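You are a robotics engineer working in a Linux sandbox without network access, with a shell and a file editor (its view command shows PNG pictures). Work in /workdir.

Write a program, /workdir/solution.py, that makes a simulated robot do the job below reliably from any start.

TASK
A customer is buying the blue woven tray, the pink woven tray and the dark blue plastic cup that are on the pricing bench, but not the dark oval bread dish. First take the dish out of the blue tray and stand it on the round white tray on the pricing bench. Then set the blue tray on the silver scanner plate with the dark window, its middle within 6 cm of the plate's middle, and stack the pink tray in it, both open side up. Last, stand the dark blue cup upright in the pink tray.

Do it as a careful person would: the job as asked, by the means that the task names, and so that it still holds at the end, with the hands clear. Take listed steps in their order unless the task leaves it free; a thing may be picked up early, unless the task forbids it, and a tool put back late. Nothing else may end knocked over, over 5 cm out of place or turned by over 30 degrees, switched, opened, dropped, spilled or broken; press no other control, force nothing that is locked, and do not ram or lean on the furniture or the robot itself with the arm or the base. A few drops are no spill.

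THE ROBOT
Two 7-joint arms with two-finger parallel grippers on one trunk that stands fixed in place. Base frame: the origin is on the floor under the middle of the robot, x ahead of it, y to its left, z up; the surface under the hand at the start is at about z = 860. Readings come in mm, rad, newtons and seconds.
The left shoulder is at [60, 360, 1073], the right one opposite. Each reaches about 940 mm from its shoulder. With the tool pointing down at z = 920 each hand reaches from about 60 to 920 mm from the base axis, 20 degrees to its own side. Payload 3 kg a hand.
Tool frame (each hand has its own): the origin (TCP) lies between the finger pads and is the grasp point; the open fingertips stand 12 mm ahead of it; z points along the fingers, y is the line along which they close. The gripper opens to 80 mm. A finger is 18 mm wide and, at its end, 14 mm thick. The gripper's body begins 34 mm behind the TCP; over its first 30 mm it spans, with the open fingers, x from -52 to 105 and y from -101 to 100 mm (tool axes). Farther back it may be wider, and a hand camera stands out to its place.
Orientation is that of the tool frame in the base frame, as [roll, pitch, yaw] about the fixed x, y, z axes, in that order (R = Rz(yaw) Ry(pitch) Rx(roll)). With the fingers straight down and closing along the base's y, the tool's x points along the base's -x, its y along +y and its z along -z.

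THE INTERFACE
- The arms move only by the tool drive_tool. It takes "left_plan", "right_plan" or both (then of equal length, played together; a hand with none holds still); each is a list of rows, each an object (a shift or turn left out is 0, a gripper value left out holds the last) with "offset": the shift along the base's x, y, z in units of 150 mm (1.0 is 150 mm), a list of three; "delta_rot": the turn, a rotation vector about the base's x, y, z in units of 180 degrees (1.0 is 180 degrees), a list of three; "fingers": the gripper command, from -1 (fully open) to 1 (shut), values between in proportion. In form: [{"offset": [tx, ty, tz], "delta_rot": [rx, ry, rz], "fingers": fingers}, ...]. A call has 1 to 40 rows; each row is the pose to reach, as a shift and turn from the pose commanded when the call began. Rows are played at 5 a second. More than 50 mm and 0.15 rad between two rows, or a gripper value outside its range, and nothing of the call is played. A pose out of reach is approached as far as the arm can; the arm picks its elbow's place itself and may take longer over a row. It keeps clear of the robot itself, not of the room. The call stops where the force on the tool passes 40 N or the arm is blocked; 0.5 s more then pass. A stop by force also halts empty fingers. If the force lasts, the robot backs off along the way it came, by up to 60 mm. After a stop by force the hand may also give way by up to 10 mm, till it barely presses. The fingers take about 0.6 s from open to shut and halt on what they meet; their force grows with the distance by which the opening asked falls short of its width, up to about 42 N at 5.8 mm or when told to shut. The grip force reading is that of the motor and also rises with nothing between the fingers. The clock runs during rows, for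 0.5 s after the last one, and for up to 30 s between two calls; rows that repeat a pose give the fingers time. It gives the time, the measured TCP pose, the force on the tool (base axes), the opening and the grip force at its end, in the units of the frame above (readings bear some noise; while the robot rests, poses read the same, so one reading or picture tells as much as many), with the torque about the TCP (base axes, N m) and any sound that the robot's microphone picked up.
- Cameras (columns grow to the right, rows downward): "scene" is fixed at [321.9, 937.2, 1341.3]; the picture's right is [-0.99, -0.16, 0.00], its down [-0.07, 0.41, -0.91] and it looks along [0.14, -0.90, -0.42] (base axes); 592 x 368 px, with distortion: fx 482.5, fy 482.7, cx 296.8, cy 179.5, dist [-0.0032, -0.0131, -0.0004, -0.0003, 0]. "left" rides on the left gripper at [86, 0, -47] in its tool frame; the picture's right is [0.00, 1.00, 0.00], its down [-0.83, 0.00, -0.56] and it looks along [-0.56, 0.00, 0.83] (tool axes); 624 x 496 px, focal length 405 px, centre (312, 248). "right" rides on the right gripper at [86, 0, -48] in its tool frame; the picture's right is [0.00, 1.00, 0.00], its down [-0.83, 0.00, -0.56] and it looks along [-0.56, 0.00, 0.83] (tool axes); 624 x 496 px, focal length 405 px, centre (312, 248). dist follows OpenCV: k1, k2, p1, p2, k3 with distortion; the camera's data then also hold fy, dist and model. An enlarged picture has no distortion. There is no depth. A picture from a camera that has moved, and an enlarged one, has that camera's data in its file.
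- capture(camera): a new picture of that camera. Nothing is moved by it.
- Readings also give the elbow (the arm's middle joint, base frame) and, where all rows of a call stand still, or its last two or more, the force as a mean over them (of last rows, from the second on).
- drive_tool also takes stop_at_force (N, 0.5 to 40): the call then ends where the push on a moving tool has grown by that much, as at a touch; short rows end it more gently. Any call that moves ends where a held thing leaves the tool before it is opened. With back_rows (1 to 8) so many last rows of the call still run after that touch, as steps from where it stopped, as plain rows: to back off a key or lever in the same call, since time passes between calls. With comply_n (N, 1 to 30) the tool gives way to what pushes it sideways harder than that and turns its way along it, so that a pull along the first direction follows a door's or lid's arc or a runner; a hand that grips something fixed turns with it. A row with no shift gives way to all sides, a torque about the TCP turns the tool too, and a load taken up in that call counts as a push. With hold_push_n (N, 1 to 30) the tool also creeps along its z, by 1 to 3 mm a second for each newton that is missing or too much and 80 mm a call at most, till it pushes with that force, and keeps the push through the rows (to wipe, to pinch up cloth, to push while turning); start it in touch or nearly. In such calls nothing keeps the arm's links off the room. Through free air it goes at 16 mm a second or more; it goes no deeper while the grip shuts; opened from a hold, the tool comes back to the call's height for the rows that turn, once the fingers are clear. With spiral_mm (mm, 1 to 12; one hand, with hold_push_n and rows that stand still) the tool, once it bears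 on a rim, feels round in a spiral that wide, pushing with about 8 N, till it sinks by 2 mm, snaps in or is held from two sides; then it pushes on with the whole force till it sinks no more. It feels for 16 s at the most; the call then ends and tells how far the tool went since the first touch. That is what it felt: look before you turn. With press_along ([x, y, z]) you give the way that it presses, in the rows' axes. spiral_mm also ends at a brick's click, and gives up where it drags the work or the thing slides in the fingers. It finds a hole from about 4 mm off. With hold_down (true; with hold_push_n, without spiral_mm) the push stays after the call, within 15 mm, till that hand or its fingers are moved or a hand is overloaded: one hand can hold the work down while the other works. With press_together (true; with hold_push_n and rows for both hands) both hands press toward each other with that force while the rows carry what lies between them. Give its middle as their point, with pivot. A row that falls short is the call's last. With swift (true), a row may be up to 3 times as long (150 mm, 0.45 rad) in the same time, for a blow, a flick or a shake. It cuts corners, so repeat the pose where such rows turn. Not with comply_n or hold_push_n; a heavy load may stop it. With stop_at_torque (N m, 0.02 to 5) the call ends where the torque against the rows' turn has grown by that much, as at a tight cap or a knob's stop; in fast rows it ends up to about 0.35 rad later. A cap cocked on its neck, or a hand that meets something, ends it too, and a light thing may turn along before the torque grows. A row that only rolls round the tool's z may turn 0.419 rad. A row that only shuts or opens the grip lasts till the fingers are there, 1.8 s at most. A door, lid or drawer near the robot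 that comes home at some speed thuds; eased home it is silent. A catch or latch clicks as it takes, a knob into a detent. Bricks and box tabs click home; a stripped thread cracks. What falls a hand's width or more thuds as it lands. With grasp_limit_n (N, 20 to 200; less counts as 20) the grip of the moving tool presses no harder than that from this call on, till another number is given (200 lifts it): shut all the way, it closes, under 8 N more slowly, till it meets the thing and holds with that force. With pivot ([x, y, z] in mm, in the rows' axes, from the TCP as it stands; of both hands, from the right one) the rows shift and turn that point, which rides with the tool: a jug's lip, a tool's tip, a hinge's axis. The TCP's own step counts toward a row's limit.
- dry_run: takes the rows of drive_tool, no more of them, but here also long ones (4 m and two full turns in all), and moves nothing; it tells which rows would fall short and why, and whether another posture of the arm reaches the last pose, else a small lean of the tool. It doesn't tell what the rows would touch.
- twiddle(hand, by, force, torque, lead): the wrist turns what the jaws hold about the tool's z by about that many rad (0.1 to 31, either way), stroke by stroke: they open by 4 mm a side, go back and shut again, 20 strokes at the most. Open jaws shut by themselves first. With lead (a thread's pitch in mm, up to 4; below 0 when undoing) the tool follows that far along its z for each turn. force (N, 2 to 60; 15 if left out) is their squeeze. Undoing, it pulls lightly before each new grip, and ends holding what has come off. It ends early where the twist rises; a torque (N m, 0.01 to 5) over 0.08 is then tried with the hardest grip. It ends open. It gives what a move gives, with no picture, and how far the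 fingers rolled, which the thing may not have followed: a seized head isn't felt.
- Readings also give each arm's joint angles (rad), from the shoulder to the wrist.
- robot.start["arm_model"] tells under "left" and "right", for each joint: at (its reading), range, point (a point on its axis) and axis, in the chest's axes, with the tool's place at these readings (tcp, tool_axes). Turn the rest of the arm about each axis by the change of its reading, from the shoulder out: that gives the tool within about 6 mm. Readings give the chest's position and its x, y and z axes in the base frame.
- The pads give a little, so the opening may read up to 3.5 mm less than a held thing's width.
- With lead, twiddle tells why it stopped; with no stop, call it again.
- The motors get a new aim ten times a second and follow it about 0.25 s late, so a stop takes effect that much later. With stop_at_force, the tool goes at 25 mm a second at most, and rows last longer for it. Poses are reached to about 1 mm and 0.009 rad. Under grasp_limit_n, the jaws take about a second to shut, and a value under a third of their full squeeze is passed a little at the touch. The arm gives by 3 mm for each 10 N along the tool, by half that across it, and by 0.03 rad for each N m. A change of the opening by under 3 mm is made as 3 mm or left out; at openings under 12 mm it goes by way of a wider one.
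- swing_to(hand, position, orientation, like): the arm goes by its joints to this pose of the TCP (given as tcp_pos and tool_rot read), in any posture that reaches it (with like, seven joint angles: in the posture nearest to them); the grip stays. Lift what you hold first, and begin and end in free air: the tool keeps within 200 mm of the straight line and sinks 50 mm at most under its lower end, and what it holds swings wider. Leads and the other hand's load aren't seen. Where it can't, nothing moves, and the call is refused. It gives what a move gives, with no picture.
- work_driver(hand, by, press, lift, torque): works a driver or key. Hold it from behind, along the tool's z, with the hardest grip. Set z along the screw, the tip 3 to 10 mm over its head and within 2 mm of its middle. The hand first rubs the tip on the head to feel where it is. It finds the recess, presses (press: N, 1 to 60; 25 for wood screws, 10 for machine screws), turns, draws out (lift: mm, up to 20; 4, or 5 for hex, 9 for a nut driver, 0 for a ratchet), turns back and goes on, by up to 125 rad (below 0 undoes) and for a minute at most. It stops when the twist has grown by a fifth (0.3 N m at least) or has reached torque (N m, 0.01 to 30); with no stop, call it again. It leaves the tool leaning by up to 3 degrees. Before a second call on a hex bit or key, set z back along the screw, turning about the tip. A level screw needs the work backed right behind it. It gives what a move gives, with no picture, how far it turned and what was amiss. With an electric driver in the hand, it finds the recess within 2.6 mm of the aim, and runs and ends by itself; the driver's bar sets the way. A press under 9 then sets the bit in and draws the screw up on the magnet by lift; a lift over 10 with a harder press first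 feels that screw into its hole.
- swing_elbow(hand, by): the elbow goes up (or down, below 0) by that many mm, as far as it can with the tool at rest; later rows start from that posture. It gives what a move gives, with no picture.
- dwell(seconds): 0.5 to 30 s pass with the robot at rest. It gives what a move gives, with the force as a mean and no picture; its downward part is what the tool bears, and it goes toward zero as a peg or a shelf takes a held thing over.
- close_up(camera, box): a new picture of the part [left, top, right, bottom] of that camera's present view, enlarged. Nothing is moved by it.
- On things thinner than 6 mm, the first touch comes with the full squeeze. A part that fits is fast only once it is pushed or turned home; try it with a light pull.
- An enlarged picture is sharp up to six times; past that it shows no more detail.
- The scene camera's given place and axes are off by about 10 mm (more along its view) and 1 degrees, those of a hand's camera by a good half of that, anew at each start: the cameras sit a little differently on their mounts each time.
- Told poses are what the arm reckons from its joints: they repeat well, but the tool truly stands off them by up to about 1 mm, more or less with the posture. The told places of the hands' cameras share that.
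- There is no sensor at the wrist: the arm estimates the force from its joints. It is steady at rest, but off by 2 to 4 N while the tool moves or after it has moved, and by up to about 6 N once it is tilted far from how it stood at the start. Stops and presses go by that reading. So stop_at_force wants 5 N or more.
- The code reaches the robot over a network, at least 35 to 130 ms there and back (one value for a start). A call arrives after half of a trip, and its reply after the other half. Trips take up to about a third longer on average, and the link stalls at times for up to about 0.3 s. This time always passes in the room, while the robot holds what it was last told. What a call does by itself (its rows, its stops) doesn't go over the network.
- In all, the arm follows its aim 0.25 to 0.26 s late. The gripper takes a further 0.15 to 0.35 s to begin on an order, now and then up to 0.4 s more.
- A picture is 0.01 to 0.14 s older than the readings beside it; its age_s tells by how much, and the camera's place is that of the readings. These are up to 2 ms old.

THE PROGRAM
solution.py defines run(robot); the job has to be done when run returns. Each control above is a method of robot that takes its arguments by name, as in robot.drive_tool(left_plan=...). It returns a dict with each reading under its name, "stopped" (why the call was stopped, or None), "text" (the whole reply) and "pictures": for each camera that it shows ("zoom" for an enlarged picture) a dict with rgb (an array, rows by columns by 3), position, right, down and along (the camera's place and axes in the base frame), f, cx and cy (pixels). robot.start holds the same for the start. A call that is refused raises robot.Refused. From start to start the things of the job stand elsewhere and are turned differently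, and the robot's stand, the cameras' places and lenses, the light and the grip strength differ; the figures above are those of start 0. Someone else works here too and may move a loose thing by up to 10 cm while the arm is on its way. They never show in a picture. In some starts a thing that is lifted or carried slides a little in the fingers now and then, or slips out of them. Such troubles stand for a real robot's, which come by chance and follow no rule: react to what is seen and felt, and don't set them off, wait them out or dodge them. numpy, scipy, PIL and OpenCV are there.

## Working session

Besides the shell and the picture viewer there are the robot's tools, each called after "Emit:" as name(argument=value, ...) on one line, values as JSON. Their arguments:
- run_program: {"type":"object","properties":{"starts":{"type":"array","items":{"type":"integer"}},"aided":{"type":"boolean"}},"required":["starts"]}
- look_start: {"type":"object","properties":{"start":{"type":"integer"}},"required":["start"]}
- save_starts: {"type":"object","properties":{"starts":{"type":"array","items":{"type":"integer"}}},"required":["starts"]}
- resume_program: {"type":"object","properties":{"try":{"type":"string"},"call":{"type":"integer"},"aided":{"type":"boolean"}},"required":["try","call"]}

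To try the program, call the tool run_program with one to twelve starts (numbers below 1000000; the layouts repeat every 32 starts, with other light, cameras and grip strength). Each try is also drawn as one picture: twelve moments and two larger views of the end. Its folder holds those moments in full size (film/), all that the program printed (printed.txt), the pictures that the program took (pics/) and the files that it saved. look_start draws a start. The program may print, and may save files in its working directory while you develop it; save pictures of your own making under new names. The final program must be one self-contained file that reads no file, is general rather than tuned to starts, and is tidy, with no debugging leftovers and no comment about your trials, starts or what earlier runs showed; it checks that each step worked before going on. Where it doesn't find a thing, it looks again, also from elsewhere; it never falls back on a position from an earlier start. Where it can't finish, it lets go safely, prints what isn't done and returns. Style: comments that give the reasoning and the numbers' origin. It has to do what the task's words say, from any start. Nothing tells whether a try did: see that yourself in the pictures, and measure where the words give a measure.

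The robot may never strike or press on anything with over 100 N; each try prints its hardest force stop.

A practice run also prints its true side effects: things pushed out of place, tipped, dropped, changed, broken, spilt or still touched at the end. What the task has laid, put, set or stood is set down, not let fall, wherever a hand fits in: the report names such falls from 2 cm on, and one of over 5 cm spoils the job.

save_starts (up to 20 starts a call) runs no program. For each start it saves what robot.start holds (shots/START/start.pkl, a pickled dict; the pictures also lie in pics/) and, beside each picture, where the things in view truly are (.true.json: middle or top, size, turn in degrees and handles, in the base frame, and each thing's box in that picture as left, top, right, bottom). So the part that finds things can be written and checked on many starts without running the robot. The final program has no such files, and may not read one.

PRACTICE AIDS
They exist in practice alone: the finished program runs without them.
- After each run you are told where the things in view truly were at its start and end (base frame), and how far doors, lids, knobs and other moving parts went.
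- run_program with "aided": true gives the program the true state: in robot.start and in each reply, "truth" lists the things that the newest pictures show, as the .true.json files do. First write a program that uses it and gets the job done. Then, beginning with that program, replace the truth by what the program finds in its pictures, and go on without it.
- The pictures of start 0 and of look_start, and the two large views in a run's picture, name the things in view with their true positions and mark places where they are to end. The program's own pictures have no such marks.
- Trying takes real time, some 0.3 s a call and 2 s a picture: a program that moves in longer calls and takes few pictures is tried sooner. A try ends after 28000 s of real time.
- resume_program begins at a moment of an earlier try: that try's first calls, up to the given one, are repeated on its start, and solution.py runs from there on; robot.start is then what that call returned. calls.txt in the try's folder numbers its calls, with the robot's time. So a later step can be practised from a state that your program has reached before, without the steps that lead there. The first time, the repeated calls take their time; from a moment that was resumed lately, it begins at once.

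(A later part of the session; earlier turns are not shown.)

Emit:
run_program(starts=[4,20], aided=true)

```text
start 4: the program ran to its end; ended at 64 s after 54 calls; force stops 0; side effects: none; picture: runs/007_start4/film.png
truly, at the start (base frame, mm): bread dish middle [550.0, -410.0, 898.0], turned 0.0 degrees; round tray middle [413.0, -110.0, 876.0], turned 85.0 degrees; woven tray middle [550.0, -410.0, 891.0], turned -90.0 degrees; scanner plate top [710.0, -100.0, 862.0], turned -90.0 degrees; woven tray middle [681.0, 353.0, 891.0], turned -157.0 degrees; plastic cup middle [370.0, 90.0, 910.0], turned -179.0 degrees; new tray top [681.0, 353.0, 864.0], turned -157.0 degrees; print key middle [863.0, -428.0, 949.0], slid to -0.0 (shut 0.0, open 3.0); barcode scanner trigger middle [956.0, 75.0, 985.0], turned to -0.0 degrees (shut 0.0, open 12.0); promotion sticker middle [592.0, -595.0, 861.0], turned -94.0 degrees; lid middle [1005.0, 250.0, 1027.0], turned -80.0 degrees; barcode scanner middle [990.0, 75.0, 956.0], turned -90.0 degrees
truly, at the end (base frame, mm): bread dish middle [550.0, -410.0, 898.0], turned 0.0 degrees; round tray middle [413.0, -110.0, 876.0], turned 85.0 degrees; woven tray middle [550.0, -410.0, 891.0], turned -90.0 degrees; scanner plate top [710.0, -100.0, 862.0], turned -90.0 degrees; woven tray middle [681.0, 353.0, 891.0], turned -157.0 degrees; plastic cup middle [370.0, 90.0, 910.0], turned -179.0 degrees; new tray top [681.0, 353.0, 864.0], turned -157.0 degrees
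truly, parts that move: print key slides from 0 (shut) to 3 (open) mm: -0 at the start, -0 to -0 on the way, -0 at the end; barcode scanner trigger turns from 0 (shut) to 12 (open) degrees: -0 at the start, -0 to -0 on the way, -0 at the end; clear key slides from 0 (shut) to 3 (open) mm: -0 at the start, -0 to -0 on the way, -0 at the end; price checker switch turns from -12 (shut) to 12 (open) degrees: 12 at the start, 12 to 12 on the way, 12 at the end; printer lid turns from 0 (shut) to 95 (open) degrees: -0 at the start, -0 to -0 on the way, -0 at the end

start 20: the program ran to its end; ended at 55 s after 50 calls; force stops 0; side effects: none; picture: runs/007_start20/film.png
truly, at the start (base frame, mm): bread dish middle [600.0, -460.0, 898.0], turned 0.0 degrees; round tray middle [429.0, -158.0, 876.0], turned 92.0 degrees; woven tray middle [600.0, -460.0, 891.0], turned -90.0 degrees; scanner plate top [760.0, -150.0, 862.0], turned -90.0 degrees; woven tray middle [674.0, 374.0, 891.0], turned -147.0 degrees; plastic cup middle [419.0, 75.0, 910.0], turned -177.0 degrees; new tray top [674.0, 374.0, 864.0], turned -147.0 degrees; barcode scanner trigger middle [1006.0, 25.0, 985.0], turned to -0.0 degrees (shut 0.0, open 12.0); barcode scanner middle [1040.0, 25.0, 956.0], turned -90.0 degrees; promotion sticker middle [642.0, -645.0, 861.0], turned -94.0 degrees; lid middle [1055.0, 200.0, 1027.0], turned -80.0 degrees; print key middle [913.0, -478.0, 949.0], slid to -0.0 (shut 0.0, open 3.0); backing card middle [640.0, -680.0, 860.0], turned -94.0 degrees
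truly, at the end (base frame, mm): bread dish middle [600.0, -460.0, 898.0], turned 0.0 degrees; round tray middle [429.0, -158.0, 876.0], turned 92.0 degrees; woven tray middle [600.0, -460.0, 891.0], turned -90.0 degrees; scanner plate top [760.0, -150.0, 862.0], turned -90.0 degrees; woven tray middle [674.0, 374.0, 891.0], turned -147.0 degrees; plastic cup middle [419.0, 75.0, 910.0], turned -177.0 degrees; new tray top [674.0, 374.0, 864.0], turned -147.0 degrees
truly, parts that move: barcode scanner trigger turns from 0 (shut) to 12 (open) degrees: -0 at the start, -0 to -0 on the way, -0 at the end; print key slides from 0 (shut) to 3 (open) mm: -0 at the start, -0 to -0 on the way, -0 at the end; clear key slides from 0 (shut) to 3 (open) mm: -0 at the start, -0 to -0 on the way, -0 at the end; price checker switch turns from -12 (shut) to 12 (open) degrees: 12 at the start, 12 to 12 on the way, 12 at the end; printer lid turns from 0 (shut) to 95 (open) degrees: -0 at the start, -0 to -0 on the way, -0 at the end
```

```bash
cd /workdir; ls; ls dev runs; cat dev/p1_geom.py
```

```text
dev
pics
runs
shots
solution.py
start0
summ.py
view
dev:
base0.py
devlog.py
e1.py
e2.py
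e3.py
mont.py
p1_geom.py
p2_vision.py
p3_arms.py
t1.py
t2.py
vis0.py

runs:
003_start0
004_start0
005_start32
005_start64
005_start96
006_start13
006_start20
006_start4
007_start20
007_start4
"""Dish onto the round tray, blue tray onto the scanner plate, pink tray into it, cup into that.

The hand cameras are calibrated on the plate's window and then find every thing by fitting its
known outline to the pictures. The job is a loop: survey the bench, take the first step that is
not done, plan a clear grip and path for it, carry it out. A thing that was moved or has slipped
is simply found again by the next survey. All things are open vessels, so all are held alike, by
pinching the wall under the rim.

Lengths are in mm, angles in degrees, poses are 4 x 4 matrices in the base frame.
"""
import itertools
from dataclasses import dataclass, field

import cv2
import numpy as np
from scipy.optimize import least_squares
from scipy.spatial import cKDTree
from scipy.spatial.transform import Rotation

BENCH = 860.0       # given with the robot's description
PLATE_TOP = 862.0   # the scanner plate is a 2 mm sheet on the bench
UP = np.array([0.0, 0.0, 1.0])


# ---------------------------------------------------------------- poses

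def make_pose(position=(0, 0, 0), rotation=np.eye(3)):
    pose = np.eye(4)
    pose[:3, :3], pose[:3, 3] = rotation, position
    return pose


def turn(axis, degrees):
    return Rotation.from_euler(axis, degrees, degrees=True).as_matrix()


def level_pose(x, y, z, yaw):
    return make_pose((x, y, z), turn("z", yaw))


def shifted(pose, offset):
    return make_pose(pose[:3, 3] + offset, pose[:3, :3])


def nudged(pose, step, about):
    """The pose shifted by step[:3] and turned by the rotation vector step[3:] (rad) round a point."""
    rotation = Rotation.from_rotvec(step[3:]).as_matrix()
    return make_pose(about + rotation @ (pose[:3, 3] - about) + step[:3], rotation @ pose[:3, :3])


def place(pose, points):
    return np.asarray(points) @ pose[:3, :3].T + pose[:3, 3]


def unit(vector):
    return vector / np.linalg.norm(vector, axis=-1, keepdims=True)


def heading(vector):
    return np.degrees(np.arctan2(vector[1], vector[0]))


def direction(degrees):
    return turn("z", degrees)[:, 0]


def wrap(degrees, period=360.0):
    return (degrees + period / 2) % period - period / 2


def yaw_of(pose):
    return heading(pose[:3, 0])


def tilt_of(pose):
    return np.degrees(np.arccos(np.clip(pose[2, 2], -1, 1)))


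def apart(a, b):
    """Distance between two poses, seen from above."""
    return np.linalg.norm(a[:2, 3] - b[:2, 3])


def rotation_between(a, b):
    return Rotation.from_matrix(b[:3, :3] @ a[:3, :3].T).as_rotvec()


def blend(a, b, share):
    step = np.r_[b[:3, 3] - a[:3, 3], rotation_between(a, b)]
    return nudged(a, share * step, a[:3, 3])


# ---------------------------------------------------------------- the things

def oval(half_x, half_y, z, power=2.0, count=120):
    angle = np.linspace(0, 2 * np.pi, count, endpoint=False)
    ray = np.c_[np.cos(angle), np.sin(angle)]
    ray /= (np.abs(ray) ** power).sum(1, keepdims=True) ** (1 / power)
    return np.c_[ray * (half_x, half_y), np.full(count, z)]


def oblong(corner, middle, z, counts=(48, 72)):
    """A rectangle whose sides bulge from the half sizes at a corner to those at mid-side."""
    across, along = ((np.arange(n) + 0.5) * 2 / n - 1 for n in counts)
    end = np.c_[middle[0] + (corner[0] - middle[0]) * across ** 2, corner[1] * across]
    side = np.c_[-corner[0] * along, middle[1] + (corner[1] - middle[1]) * along ** 2]
    ring = np.vstack([end, side, -end, -side])
    return np.c_[ring, np.full(len(ring), z)]


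def thin_out(points, spacing):
    return points[np.unique(np.round(points / spacing), axis=0, return_index=True)[1]]


@dataclass
class Shape:
    """An open vessel in its own frame: origin in the middle of its foot, x along its length."""
    label: str
    rim: np.ndarray         # outer edge of the rim, anticlockwise
    foot: np.ndarray        # edge of the floor, point for point under the rim
    colour: tuple           # RGB weights under which it is brighter than what surrounds it
    contrast: float         # its usual step in that colour, as a share of the local brightness
    period: float           # turn after which it looks the same; 0 if it is round
    floor: float = 0.0      # height of the floor's upper face
    wall: float = 0.0       # outward lean of the wall where it is pinched
    pinch: tuple = (0, 0)   # distance out and height of the pinch, 10 mm down the wall from the rim
    skin: np.ndarray = field(init=False)

    def __post_init__(self):
        walls = [self.foot + share * (self.rim - self.foot) for share in np.linspace(1, 0, 22)]
        floor = [self.foot * share for share in np.linspace(1, 0, 30)]
        self.skin = thin_out(np.vstack(walls + floor), 6.0)
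        self.height = self.rim[0, 2]
        self.radius = np.linalg.norm(self.rim[:, :2], axis=1).max()

    def middle(self, pose):
        """Middle of the opening."""
        return place(pose, self.height * UP)


def woven_tray(label, colour, contrast):
    return Shape(label, oblong((200.0, 135.0), (203.0, 137.0), 61.0),
                 oblong((140.0, 96.0), (140.0, 108.0), 0.0), colour, contrast, 180,
                 floor=4.0, wall=26.0, pinch=(130.5, 54.0))


# Sizes and colour steps are measured on rectified pictures of the things themselves.
SHAPES = {
    "round": Shape("round white tray", oval(127, 127, 30.0), oval(100, 100, 0),
                   (1 / 3, 1 / 3, 1 / 3), 0.40, 0, floor=3.0),
    "blue": woven_tray("blue tray", (-1, 0.5, 0.5), 0.30),
    "pink": woven_tray("pink tray", (1, 0, 0), 0.40),
    "dish": Shape("bread dish", oval(132, 65.5, 66.0, 2.6), oval(83, 43, 0, 2.6),
                  (-1 / 3, -1 / 3, -1 / 3), 0.70, 180, wall=30.0, pinch=(60.0, 59.0)),
    "cup": Shape("dark blue cup", oval(36.5, 36.5, 99.0, count=48), oval(27, 27, 0, count=48),
                 (-1, 0, 1), 0.70, 0, wall=5.5, pinch=(34.5, 89.0)),
}
WINDOW = Shape("scanner window", oblong((75, 55), (75, 55), 0.0, (24, 32)),
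               oblong((75, 55), (75, 55), 0.0, (24, 32)), (0, -0.5, -0.5), 0.80, 180)
```

```bash
cd /workdir; cat dev/p2_vision.py
```

```text
# ---------------------------------------------------------------- pictures

class View:
    """One picture with its camera's pose. `mount` is the correction found by calibration."""

    def __init__(self, picture, mount=np.zeros(6)):
        self.rgb = cv2.GaussianBlur(picture["rgb"].astype(np.float32), (0, 0), 0.7)
        self.f = picture["f"]
        self.centre = np.array([picture["cx"], picture["cy"]]) - 0.5
        axes = np.c_[picture["right"], picture["down"], picture["along"]]
        self.told = make_pose(picture["position"], Rotation.from_matrix(axes).as_matrix())
        self.covered = np.zeros(self.rgb.shape[:2], np.uint8)
        self.correct(mount)

    def correct(self, mount):
        self.pose = self.told @ make_pose(mount[:3], Rotation.from_rotvec(mount[3:]).as_matrix())

    def local(self, points):
        return (points - self.pose[:3, 3]) @ self.pose[:3, :3]

    def project(self, points):
        """Pixels of base-frame points; what lies behind the camera lands far outside."""
        local = self.local(points)
        pixels = local[..., :2] / np.maximum(local[..., 2:], 1.0) * self.f + self.centre
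        return np.where(local[..., 2:] > 20, pixels, -1e4)

    def cover(self, mask, points):
        """Mark the silhouette of a convex body."""
        points = points[self.local(points)[:, 2] > 20]
        if len(points) > 2:
            pixels = np.clip(self.project(points), -1e4, 1e4).astype(np.int32)
            cv2.fillConvexPoly(mask, cv2.convexHull(pixels), 1)

    def mask(self, bodies):
        """Where the robot or one of these bodies is in the way, widened for the edges' blur."""
        mask = self.covered.copy()
        for points in bodies:
            self.cover(mask, points)
        mask[[0, -1]] = mask[:, [0, -1]] = 1
        return cv2.dilate(mask, np.ones((7, 7), np.uint8))

    def sample(self, pixels):
        pixels = pixels.astype(np.float32)
        return cv2.remap(self.rgb, pixels[..., 0], pixels[..., 1], cv2.INTER_LINEAR,
                         borderMode=cv2.BORDER_REPLICATE)


def is_open(mask, pixels):
    column = np.clip(np.rint(pixels[..., 0]), 0, mask.shape[1] - 1).astype(int)
    row = np.clip(np.rint(pixels[..., 1]), 0, mask.shape[0] - 1).astype(int)
    return mask[row, column] == 0


def colour_step(shape, inside, outside):
    """How much more like the thing one colour is than another; 1 for its usual edge.

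    Dividing by the brightness makes this the same under any exposure and in shadow."""
    brightness = (inside + outside).mean(-1) / 2 + 10
    return (inside - outside) @ np.float32(shape.colour) / brightness / shape.contrast


def outline(view, shape, pose):
    """Base-frame points along a thing's outline in a view, in order.

    A flared vessel hides its walls under its rim; the tall cup shows its flanks and foot too."""
    rim = place(pose, shape.rim)
    if shape.height < shape.radius:
        return rim
    points = np.vstack([rim, place(pose, shape.foot)])
    hull = points[cv2.convexHull(view.project(points).astype(np.float32), returnPoints=False)[:, 0]]
    hull = np.vstack([hull, hull[:1]])
    along = np.r_[0, np.cumsum(np.linalg.norm(np.diff(hull, axis=0), axis=1))]
    stops = np.linspace(0, along[-1], 80, endpoint=False)
    return np.stack([np.interp(stops, along, column) for column in hull.T], 1)


def outline_pixels(view, mask, shape, pose):
    """The outline's points that are in plain view: (points, pixels, outward normals, their share)."""
    points = outline(view, shape, pose)
    tangent = unit(np.roll(points, -1, 0) - np.roll(points, 1, 0) + 1e-9)
    pixels = view.project(points)
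    normal = unit((view.project(points + 0.5 * tangent) - pixels)[:, ::-1] * (1, -1) + 1e-9)
    inward = view.project(points + 0.005 * (points.mean(0) - points)) - pixels
    normal *= -np.sign((normal * inward).sum(1, keepdims=True))
    shown = is_open(mask, pixels)
    return points[shown], pixels[shown], normal[shown], shown.mean()


def match_edges(view, shape, pixels, normal, reach):
    """Offset (px) from each pixel along its normal to the thing's edge, and whether one is there."""
    offsets = np.arange(-reach - 2.0, reach + 2.1, 0.5)
    line = pixels[:, None] + offsets[:, None] * normal[:, None]
    along = normal[:, None, ::-1] * (1, -1)
    profile = sum(view.sample(line + aside * along) for aside in (-1.5, 0, 1.5)) / 3
    # The edge is placed by the plain difference, which blur does not bias towards the dark side.
    inside, outside, offsets = profile[:, :-6], profile[:, 6:], offsets[3:-3]
    slope = (inside - outside) @ np.float32(shape.colour)
    best = (slope * (1 - 0.4 * (offsets / reach) ** 2))[:, 1:-1].argmax(1) + 1
    rows = np.arange(len(pixels))
    before, peak, after = (slope[rows, best + k] for k in (-1, 0, 1))
    fine = np.clip((after - before) / np.maximum(2 * peak - before - after, 1e-3) / 2, -1, 1)
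    strong = colour_step(shape, inside[rows, best], outside[rows, best]) > 0.3
    return offsets[best] + 0.5 * fine, strong


@dataclass
class Fit:
    pose: np.ndarray
    shown: float     # share of the outline in plain view, in the view that shows most
    support: float   # share of the outline in view that lies on an edge of the right colour


# How far (mm, mm, mm, rad, rad, rad) a fit may take a thing from its first guess.
STANDING = np.array([60, 60, 0.01, 1e-4, 1e-4, 0.5])
ANY_POSE = np.array([60, 60, 40, 0.3, 0.3, 0.5])


def fit_outline(sights, shape, pose, freedom, reaches=(9, 6, 4, 3, 3)):
    """Move a pose until the outline lies on the edges in all sights, each a (view, mask)."""
    moved = np.zeros(6)
    freedom = freedom * (1, 1, 1, 1, 1, 1 if shape.period else 1e-4)
    for reach in reaches:
        about = shape.middle(pose)
        rows, misses, shown, on_edge = [np.zeros((0, 6))], [np.zeros(0)], 0.0, [np.zeros(0)]
        for view, mask in sights:
            points, pixels, normal, share = outline_pixels(view, mask, shape, pose)
            if len(points) < 5:
                continue
            miss, strong = match_edges(view, shape, pixels, normal, reach)
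            local = view.local(points)
            scale = view.f / local[:, 2]
            by_local = np.c_[normal, -(normal * local[:, :2]).sum(1) / local[:, 2]] * scale[:, None]
            by_point = by_local @ view.pose[:3, :3].T
            # An edge is good to about 0.6 px, the modelled shape to about 0.8 mm.
            noise = np.hypot(0.6, 0.8 * scale)
            rows.append((np.c_[by_point, np.cross(points - about, by_point)] / noise[:, None])[strong])
            misses.append((miss / noise)[strong])
            on_edge.append(strong & (np.abs(miss) < 2 * noise))
            shown = max(shown, share)
        rows, misses, on_edge = np.vstack(rows), np.concatenate(misses), np.concatenate(on_edge)
        step = np.zeros(6)
        for _ in range(4):
            # Stray edges are weighted down; neighbours err alike, so ten points count as one.
            weight = 0.1 / (1 + ((misses - rows @ step) / (0.4 * reach)) ** 2) ** 2
            step = np.linalg.solve(rows.T @ (rows * weight[:, None]) + np.diag(freedom ** -2.0),
                                   rows.T @ (weight * misses) - moved / freedom ** 2)
        moved += step
        pose = nudged(pose, step, about)
    return Fit(pose, shown, on_edge.mean() if len(on_edge) else 0.0)


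def standing_guesses(sights, shape, foot_z, area, count=3):
    """The likeliest poses of a thing that stands upright with its middle in an area (x0, y0, x1, y1).

    The pictures are rectified at the rim's height, and the rim is slid and turned over them."""
    cell, gap, ways = 4.0, 2, 24
    border = int(shape.radius / cell) + 2
    xs, ys = (np.arange(low - border * cell, high + (border + 1) * cell, cell)
              for low, high in (area[::2], area[1::2]))
    plane = np.stack(np.meshgrid(xs, ys, [foot_z + shape.height], indexing="ij"), -1)[:, :, 0]
    votes = np.full((ways,) + plane.shape[:2], np.nan, np.float32)
    for view, mask in sights:
        pixels = view.project(plane)
        flat = cv2.GaussianBlur(view.sample(pixels), (0, 0), 0.6)
        hidden = ~is_open(mask, pixels)
        for way in range(ways):
            dx, dy = gap * direction(way * 360 / ways)[:2]
            inside, outside = (cv2.warpAffine(flat, np.float32([[1, 0, s * dy], [0, 1, s * dx]]),
                                              flat.shape[1::-1], borderMode=cv2.BORDER_REPLICATE)
                               for s in (1, -1))
            vote = np.clip(colour_step(shape, inside, outside) / 0.7, -0.3, 1)
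            votes[way] = np.fmax(votes[way], np.where(hidden, np.nan, vote))
    votes = np.nan_to_num(votes, nan=0.25)  # what no camera sees speaks only a little for a pose

    skip = len(shape.rim) // 48
    rim = shape.rim[skip // 2::skip]
    facing = heading((np.roll(shape.rim, -1, 0) - np.roll(shape.rim, 1, 0))[skip // 2::skip].T) - 90
    # Turn in steps that move the rim's far points by two cells.
    yaws = np.arange(0, shape.period or 1, np.degrees(2 * cell / shape.radius))
    size = (len(xs) - 2 * border, len(ys) - 2 * border)
    best, best_yaw = np.full(size, -1.0), np.zeros(size)
    for yaw in yaws:
        cells = np.rint(rim @ turn("z", yaw).T / cell).astype(int)[:, :2] + border
        way = np.rint((facing + yaw) * ways / 360).astype(int) % ways
        score = sum(votes[w, i:i + size[0], j:j + size[1]] for w, (i, j) in zip(way, cells)) / len(rim)
        best_yaw[score > best] = yaw
        best = np.maximum(best, score)
    guesses = []
    for _ in range(count):
        i, j = np.unravel_index(best.argmax(), size)
        guesses.append(level_pose(xs[i + border], ys[j + border], foot_z, best_yaw[i, j]))
        best[max(i - 6, 0):i + 7, max(j - 6, 0):j + 7] = -1
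    return guesses


def calibrate(views, window):
    """The camera's error on its mount and the window's pose, from views of the fixed window.

    Seen with the hand turned, the mount's error turns along while the window stays put."""
    edges = []
    for view in views:
        sight = (view, view.mask([]))
        pose = fit_outline([sight], WINDOW, window, ANY_POSE, (16, 9, 6, 4, 3)).pose
        points, pixels, normal, _ = outline_pixels(*sight, WINDOW, pose)
        miss, strong = match_edges(view, WINDOW, pixels, normal, 3)
        good = strong & (np.abs(miss) < 1.5)
        edges.append((place(np.linalg.inv(pose), points[good]),
                      (pixels + miss[:, None] * normal)[good], normal[good]))

    def window_at(unknown):
        return level_pose(*(window[:2, 3] + unknown[6:8]), PLATE_TOP, yaw_of(window) + unknown[8])

    def misses(unknown):
        # Expected sizes: mount 4 mm and 0.007 rad an axis, edge bias 0.3 px, each arm pose 0.5 mm.
        parts = [unknown[:3] / 4, unknown[3:6] / 0.007, unknown[9:10] / 0.3, unknown[10:] / 0.5]
        for view, slack, (points, pixels, normal) in zip(views, unknown[10:].reshape(-1, 3), edges):
            view.correct(unknown[:6])
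            seen = view.project(place(window_at(unknown), points) + slack)
            parts.append((((seen - pixels) * normal).sum(1) + unknown[9]) / 0.5)
        return np.concatenate(parts)

    found = least_squares(misses, np.zeros(10 + 3 * len(views)), x_scale="jac", loss="soft_l1", f_scale=3)
    return found.x[:6], window_at(found.x)
```

```bash
cd /workdir; cat dev/p3_arms.py; cat dev/devlog.py; cat dev/e3.py
```

```text
# ---------------------------------------------------------------- the arms

HANDS = ("left", "right")
OTHER = {"left": "right", "right": "left"}
SIDE = {"left": 1, "right": -1}
SHOULDER = {hand: np.array([60.0, 360.0 * SIDE[hand], 1073.0]) for hand in HANDS}
WRIST = (0, 0, -207.0)   # the wrist's middle in the tool frame, from the arm model
CAMERA = make_pose((86, 0, -47.5), turn("y", -34.1) @ turn("z", 90))   # right, down, along

# Steps per row (mm, rad): the drive allows 50 and 0.15; a thing held by its rim is swung gently.
BRISK, GENTLE, SLOW = (46.0, 0.135), (26.0, 0.075), (12.0, 0.05)


def box_corners(low, high):
    return np.array(list(itertools.product(*zip(low, high))), float)


def box_skin(low, high, spacing=8.0):
    axes = [np.linspace(a, b, int(np.ceil((b - a) / spacing)) + 1) for a, b in zip(low, high)]
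    points = np.stack(np.meshgrid(*axes), -1).reshape(-1, 3)
    return points[((points == low) | (points == high)).any(1)]


# Boxes in the tool frame: the gripper's body as described, its camera, and the wrist behind both.
HAND_BOXES = (((-52, -101, -104), (34, 101, -34)), ((34, -24, -104), (105, 24, -34)),
              ((-75, -75, -280), (75, 75, -104)))
HAND_SKIN = np.vstack([box_skin(*box, spacing) for box, spacing in zip(HAND_BOXES, (8, 8, 15))])


def fingers(opening, margin=0.0):
    """Corners of both fingers in the tool frame; they thicken from 14 mm towards the body."""
    inner = opening / 2 - margin
    corners = [(x * (9 + margin), y, z) for x in (-1, 1)
               for z, thick in ((12 + margin, 14), (-34, 28)) for y in (inner, inner + thick + 2 * margin)]
    return [np.array(corners) * (1, side, 1) for side in (-1, 1)]


def hand_skin(opening):
    shares = np.linspace(0, 1, 8)[:, None, None]
    shanks = [tip + shares * (root - tip) for corners in fingers(opening)
              for tip, root in [(corners[corners[:, 2] > 0], corners[corners[:, 2] < 0])]]
    return np.vstack([HAND_SKIN] + [shank.reshape(-1, 3) for shank in shanks])


def wrist_twist(hand, pose):
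    """Roughly how far the last joint is from the middle of its range, which ends at 164 degrees.

    In the middle, the camera is turned 45 degrees from facing the shoulder."""
    arm = heading(place(pose, WRIST) - SHOULDER[hand])
    return wrap(heading(-pose[:3, 0]) - arm + 45 * SIDE[hand])


def turn_needed(hand, a, b):
    """The turn about the vertical from tool pose a to b, the way round that the wrist allows."""
    arm = [heading(place(pose, WRIST) - SHOULDER[hand]) for pose in (a, b)]
    return wrist_twist(hand, b) - wrist_twist(hand, a) + wrap(arm[1] - arm[0])


def within_reach(hand, pose):
    """A quick test; the dry run has the last word. The arm is straight at about 805 mm."""
    stretch = np.linalg.norm(place(pose, WRIST) - SHOULDER[hand])
    return 270 < stretch < 785 and abs(wrist_twist(hand, pose)) < 150


def densify(hand, start, keys, pace):
    """Poses from the start through all key poses, no farther apart than the pace."""
    poses = []
    for a, b in zip([start] + keys, keys):
        swing = turn_needed(hand, a, b)
        unswung = make_pose(b[:3, 3], turn("z", -swing) @ b[:3, :3])
        rest = rotation_between(a, unswung)
        angle = np.hypot(np.radians(swing) + rest[2], np.linalg.norm(rest[:2]))
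        count = int(max(np.linalg.norm(b[:3, 3] - a[:3, 3]) / pace[0], angle / pace[1])) + 1
        for share in np.arange(1, count + 1) / count:
            pose = blend(a, unswung, share)
            poses.append(make_pose(pose[:3, 3], turn("z", share * swing) @ pose[:3, :3]))
    return poses


def plan_rows(start, poses):
    """Rows for drive_tool. A rotation vector is continued past half a turn instead of flipping."""
    rows, last = [], np.zeros(3)
    for pose in poses:
        vector = rotation_between(start, pose)
        if np.linalg.norm(vector - last) > np.pi:
            vector = vector - 2 * np.pi * unit(vector + 1e-9)
        last = vector
        rows.append({"offset": ((pose[:3, 3] - start[:3, 3]) / 150).tolist(),
                     "delta_rot": (vector / np.pi).tolist()})
    return rows


def looking_at(eye, target, facing):
    """The tool pose whose camera looks from the eye at the target, the fingers towards `facing`."""
    along = unit(np.asarray(target, float) - eye)
    down = unit(np.cross(along, direction(facing + 90)))
    return make_pose(eye, np.c_[np.cross(down, along), down, along]) @ np.linalg.inv(CAMERA)


class Arms:
    """Absolute moves, grips and calibrated pictures on top of the robot's calls."""

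    def __init__(self, robot):
        self.robot = robot
        self.reading = robot.start
        self.aim = {hand: self.measured(hand) for hand in HANDS}
        self.mount = {hand: np.zeros(6) for hand in HANDS}

    def measured(self, hand):
        rotation = Rotation.from_euler("xyz", self.reading[hand + "_tool_rot"]).as_matrix()
        return make_pose(self.reading[hand + "_tcp_pos"], rotation)

    def opening(self, hand):
        return self.reading[hand + "_opening"]

    def holds(self, hand):
        """Shut on nothing the fingers read 0; on the thinnest wall, a tray's, about 2 mm."""
        return 0.7 < self.opening(hand) < 15

    def play(self, paths, opening=None, **options):
        """Play a list of poses for each hand given. True if nothing stopped or held back an arm."""
        length = max(map(len, paths.values()))
        paths = {hand: poses + poses[-1:] * (length - len(poses)) for hand, poses in paths.items()}
        calls = -(-length // 40)
        for part in np.array_split(np.arange(length), calls):
            plans = {hand + "_plan": plan_rows(self.aim[hand], [poses[i] for i in part])
                     for hand, poses in paths.items()}
            if opening is not None:
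                for row in itertools.chain(*plans.values()):
                    row["fingers"] = 1 - opening / 40
            self.reading = self.robot.drive_tool(**plans, **options)
            # Rows count from the commanded pose, which a load hardly shifts but a stop resets.
            self.aim.update({hand: poses[part[-1]] for hand, poses in paths.items()})
            short = [hand for hand in paths if self.reading["stopped"] or self.astray(hand)]
            for hand in short:
                self.aim[hand] = self.measured(hand)
            if short:
                return False
        return True

    def astray(self, hand):
        """Further from the aim than the arm gives under the loads of this job."""
        aim, pose = self.aim[hand], self.measured(hand)
        return (np.linalg.norm(aim[:3, 3] - pose[:3, 3]) > 9
                or np.linalg.norm(rotation_between(aim, pose)) > 0.09)

    def move(self, hand, keys, pace=BRISK, **options):
        return self.move_both({hand: keys}, pace, **options)

    def move_both(self, keys, pace=BRISK, **options):
        """Go through key poses; the last is held for one row, so that a picture is not blurred."""
        paths = {hand: densify(hand, self.aim[hand], poses + poses[-1:], pace)
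                 for hand, poses in keys.items()}
        return self.play(paths, **options)

    def set_fingers(self, hand, opening):
        return self.play({hand: [self.aim[hand]] * 3}, opening)

    def can_follow(self, hand, keys):
        rows = plan_rows(self.aim[hand], densify(hand, self.aim[hand], keys, (600, 1.0)))
        try:
            reply = self.robot.dry_run(**{hand + "_plan": rows})
        except self.robot.Refused:
            return False
        return "fall short" not in reply["text"]

    def look(self, hand):
        """A picture from a hand's camera, with the fingers and the other arm masked."""
        view = View(self.robot.capture(camera=hand)["pictures"][hand], self.mount[hand])
        for side in HANDS:
            for corners in fingers(self.opening(side), margin=4):
                view.cover(view.covered, place(self.measured(side), corners))
        other = self.measured(OTHER[hand])
        for box in HAND_BOXES:
            view.cover(view.covered, place(other, box_corners(*box)))
        joints = (place(other, WRIST), self.reading[OTHER[hand] + "_elbow"])
        link = box_corners((-70,) * 3, (70,) * 3)
        view.cover(view.covered, np.vstack([link + joint for joint in joints]))
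        return view


# ======== dev logging
import builtins, pickle, traceback, time as _time
np.set_printoptions(precision=1, suppress=True, linewidth=200)
def log(*a): builtins.print(*a, file=open("out.txt", "a"))
def P(T): return "(%.1f %.1f %.1f y%.1f t%.1f)" % (*T[:3, 3], yaw_of(T), tilt_of(T))
SHOTS = []
class Spy:
    def __init__(s, r): s.r = r; s.start = r.start; s.Refused = r.Refused; s.n = 0; s.truth = None; s.last = r.start
    def __getattr__(s, k):
        f = getattr(s.r, k)
        def g(**kw):
            s.n += 1
            try: x = f(**kw)
            except Exception as e:
                log("  REFUSED", k, e); raise
            if k == "drive_tool":
                s.last = x
                for h in HANDS:
                    if h + "_plan" in kw:
                        log("  #%d t%.1f %s n%d" % (s.n, x["time_s"], h[0], len(kw[h + "_plan"])), x[h + "_tcp_pos"], "F", x[h + "_contact_force"], "op", x[h + "_opening"], x[h + "_gripper_force"], (x["stopped"] or "")[:110], *[l for l in x["text"].split("\n") if "sound" in l or "heard" in l or "short" in l])
            elif k == "dry_run": log("  #%d dry" % s.n, x["text"][:170])
            elif k == "capture":
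                s.truth = x.get("truth")
                SHOTS.append(dict(n=s.n, cam=kw["camera"], pic=x["pictures"][kw["camera"]], truth=s.truth, read={a: b for a, b in s.last.items() if a not in ("pictures", "text", "truth")}))
            return x
        return g
_run = run
def run(robot):
    t = _time.process_time()
    try: _run(Spy(robot))
    except Exception:
        log(traceback.format_exc()); raise
    finally:
        log("cpu", _time.process_time() - t); pickle.dump(SHOTS, open("shots.pkl", "wb"))
def run(robot):
    arms=Arms(robot)
    plate=np.array([t['top'] for t in robot.start['truth'] if t['name']=='scanner plate'][0])
    def over(h):
        eye=np.array([plate[0]-310,plate[1]+(400 if h=='left' else -200),1470]); return looking_at(eye,eye+(128,0,-600),0)
    arms.move_both({h:[over(h)] for h in HANDS})
    for h in HANDS: arms.look(h)
    for h in HANDS[::-1]:
        s=SIDE[h]; b=heading(plate-SHOULDER[h])
        if h=='left': arms.move('right',[looking_at(np.array([400,-450,1400.]),plate,30)])
        for back,up,da,roll in ((260,420,0,0),(150,230,0,0),(150,230,0,-s*70),(150,230,0,s*60),(230,330,-s*35,-s*35),(230,330,s*25,s*25),(230,330,0,-s*70),(230,330,0,s*60)):
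            eye=plate-back*direction(b+da)+up*UP
            T=looking_at(eye,plate,b+da)
            T=nudged(T,np.r_[0,0,0,-np.radians(roll-da)*unit(plate-eye)],eye)
            log(h,back,up,roll,P(T),within_reach(h,T),wrist_twist(h,T))
            if arms.can_follow(h,[T]):
                arms.move(h,[T]); arms.look(h); log('   off',arms.measured(h)[:3,3]-T[:3,3],np.degrees(rotation_between(T,arms.measured(h))))
        arms.move(h,[over(h)])
```

```bash
cd /workdir; cat runs/007_start4/out.txt | cut -c1-200; cat dev/t2.py; ls runs/007_start4 runs/007_start4/pics; nproc
```

```text
  #1 t2.0 l n7 [461.8, 300.5, 1393.6] F [1.5, 0.3, -1.2] op 80.0 0.1 
  #1 t2.0 r n7 [461.8, -299.6, 1393.4] F [-1.3, -0.4, -0.9] op 80.0 0.0 
right 260 420 0 (546.6 -165.4 1231.0 y-158.2 t177.7) True -45.0
  #4 dry every row is in reach
  #5 t4.4 r n6 [546.4, -165.2, 1230.0] F [0.8, -2.4, 1.4] op 80.0 0.0 
   off [-0.2  0.2 -1. ] [-0.2  0.3 -0.1]
right 150 230 0 (649.8 -124.1 1043.0 y-158.2 t179.0) True -45.0
  #7 dry every row is in reach
  #8 t6.5 r n6 [650.1, -123.8, 1042.6] F [0.5, -1.1, -0.9] op 80.0 0.1 
   off [ 0.3  0.3 -0.4] [-0.   0.1  0.2]
right 150 230 70 (611.4 -94.3 1027.0 y-103.1 t143.0) True -5.272003391006962
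  #10 dry every row is in reach
  #11 t9.7 r n11 [611.2, -93.9, 1026.6] F [1.1, -1.8, -0.1] op 80.0 0.1 
   off [-0.2  0.4 -0.4] [0.1 0.  0.2]
right 150 230 -60 (646.8 -166.9 1030.8 y154.1 t147.9) True -78.99706580254397
  #13 dry every row is in reach
  #14 t14.5 r n19 [646.4, -166.7, 1030.9] F [0.9, -0.7, -2.9] op 80.0 0.0 
   off [-0.4  0.2  0.1] [0.1 0.1 0.1]
right 230 330 35 (631.5 -220.0 1145.7 y-123.2 t179.2) True -1.779755092749184
  #16 dry every row is in reach
  #17 t18.0 r n13 [631.5, -219.9, 1145.8] F [1.1, -0.2, -2.5] op 80.0 0.0 
   off [-0.   0.1  0.1] [0.1 0.1 0.1]
right 230 330 -25 (566.9 -92.0 1145.7 y176.8 t179.2) True -76.21111488333452
  #19 dry every row is in reach
  #20 t20.8 r n9 [566.3, -91.2, 1145.7] F [-0.1, -0.6, -0.9] op 80.0 0.0 
   off [-0.6  0.8  0. ] [-0.2 -0.1 -0. ]
right 230 330 70 (539.0 -123.3 1128.9 y-103.6 t142.1) True -8.30214015335838
  #22 dry every row is in reach
  #23 t24.6 r n14 [538.6, -122.8, 1128.3] F [1.8, -0.7, -0.5] op 80.0 0.1 
   off [-0.4  0.5 -0.6] [-0.2  0.2 -0.1]
right 230 330 -60 (574.2 -195.9 1132.9 y154.4 t147.1) True -76.45401184282336
  #25 dry every row is in reach
  #26 t29.4 r n19 [574.8, -195.5, 1133.0] F [1.0, 0.6, -0.5] op 80.0 0.1 
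   off [0.6 0.4 0.1] [ 0.2 -0.2 -0. ]
  #28 t31.8 r n8 [461.5, -300.1, 1392.9] F [-0.9, -2.4, -0.4] op 80.0 0.0 
  #29 t33.9 r n7 [467.7, -389.4, 1361.9] F [0.6, -1.2, -2.0] op 80.0 0.0 
left 260 420 0 (566.3 1.7 1231.0 y144.7 t177.7) True 45.0
  #30 dry every row is in reach
  #31 t36.5 l n9 [566.7, 1.7, 1230.0] F [2.0, -0.9, -0.1] op 80.0 0.1 
   off [ 0.4  0.  -1. ] [-0.1  0.   0.2]
left 150 230 0 (657.1 -62.5 1043.0 y144.7 t179.0) True 45.0
  #33 dry every row is in reach
  #34 t38.7 l n6 [657.5, -62.0, 1042.4] F [1.0, 0.5, 0.1] op 80.0 0.1 
   off [ 0.4  0.5 -0.6] [ 0.2 -0.  -0. ]
left 150 230 -70 (612.8 -82.6 1027.0 y89.6 t143.0) True 3.0744617857035337
  #36 dry every row is in reach
  #37 t41.9 l n11 [612.8, -81.7, 1026.8] F [-0.9, 1.8, -0.9] op 80.0 0.1 
   off [-0.   0.9 -0.2] [ 0.2  0.2 -0.1]
left 150 230 60 (664.1 -20.2 1030.8 y-167.6 t147.9) True 80.9091330971251
  #39 dry every row is in reach
  #40 t46.7 l n19 [664.5, -19.7, 1030.7] F [1.6, -0.9, -0.9] op 80.0 0.0 
   off [ 0.4  0.5 -0.1] [ 0.  -0.1 -0.1]
left 230 330 -35 (661.6 35.0 1145.7 y109.7 t179.2) True 2.9361935194069133
  #42 dry every row is in reach
  #43 t50.3 l n13 [661.6, 35.2, 1145.3] F [1.5, 0.2, -0.5] op 80.0 0.0 
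   off [-0.   0.2 -0.4] [ 0.  -0.1  0.1]
left 230 330 25 (568.9 -74.4 1145.7 y169.7 t179.2) True 75.31631164914549
  #45 dry every row is in reach
  #46 t53.0 l n9 [569.0, -74.3, 1145.2] F [0.5, -0.9, -1.8] op 80.0 0.1 
   off [ 0.1  0.1 -0.5] [ 0.1 -0.2  0.3]
left 230 330 -70 (549.1 -37.5 1128.9 y90.1 t142.1) True 5.3947036297334705
  #48 dry every row is in reach
  #49 t56.8 l n14 [548.8, -37.2, 1128.3] F [1.1, 0.8, -2.4] op 80.0 0.0 
   off [-0.3  0.3 -0.6] [ 0.1  0.2 -0. ]
left 230 330 60 (600.4 24.9 1132.9 y-167.9 t147.1) True 78.97162295234273
  #51 dry every row is in reach
  #52 t61.5 l n19 [600.8, 25.2, 1132.7] F [1.6, -0.6, -2.2] op 80.0 0.0 
   off [ 0.4  0.3 -0.2] [ 0.  -0.   0.1]
  #54 t64.3 l n10 [461.4, 300.3, 1393.6] F [1.3, 0.4, -1.1] op 80.0 0.1 
cpu 0.33457275100000006
exec(open('p1_geom.py').read()+open('p2_vision.py').read())
import pickle,time
np.set_printoptions(precision=2,suppress=True,linewidth=200)
L=pickle.load(open('../runs/003_start0/log.pkl','rb'))
def show(n,f): print(n,f.pose[:3,3],round(yaw_of(f.pose),2),round(tilt_of(f.pose),2),round(f.shown,2),round(f.support,2))
VS=[]
for ids,cal in (((0,1,2,3),(0,3)),((4,5,6,7),(4,5,7))):
    vs=[View(L[i]['pic']) for i in cal]
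    s=[(v,v.mask([])) for v in vs[:1]]
    t=time.time(); g=standing_guesses(s,WINDOW,PLATE_TOP,(400,-400,1000,300)); print(time.time()-t)
    fs=[fit_outline(s,WINDOW,p,STANDING) for p in g]
    for f in fs: show('win',f)
    m,w=calibrate(vs,fs[0].pose); print(m[:3],np.degrees(m[3:]),w[:3,3],yaw_of(w))
    VS+=[View(L[i]['pic'],m) for i in ids]
for v in VS: v.covered[400:,:150]=1; v.covered[400:,460:]=1
for n,z in (('round',860),('blue',860),('pink',860),('dish',864),('cup',860)):
    s=[(v,v.mask([])) for v in (VS[1],VS[5])]
    t=time.time(); g=standing_guesses(s,SHAPES[n],z,(200,-700,950,700)); print(time.time()-t)
    fs=[fit_outline(s,SHAPES[n],p,STANDING) for p in g]
    for f in fs: show(n,f)
    for i,v in enumerate(VS):
        f=fit_outline([(v,v.mask([]))],SHAPES[n],fs[0].pose,ANY_POSE)
        if f.shown>.6: show('    free %d'%i,f)
runs/007_start4:
calls.txt
film
film.png
out.txt
pics
printed.txt
shots.pkl
solution.py

runs/007_start4/pics:
000_left.json
000_left.png
000_right.json
000_right.png
000_scene.json
000_scene.png
002_left.json
002_left.png
003_right.json
003_right.png
006_right.json
006_right.png
010_right.json
010_right.png
013_right.json
013_right.png
017_right.json
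017_right.png
020_right.json
020_right.png
024_right.json
024_right.png
027_right.json
027_right.png
031_right.json
031_right.png
037_left.json
037_left.png
040_left.json
040_left.png
044_left.json
044_left.png
047_left.json
047_left.png
051_left.json
051_left.png
055_left.json
055_left.png
058_left.json
058_left.png
062_left.json
062_left.png
2
```

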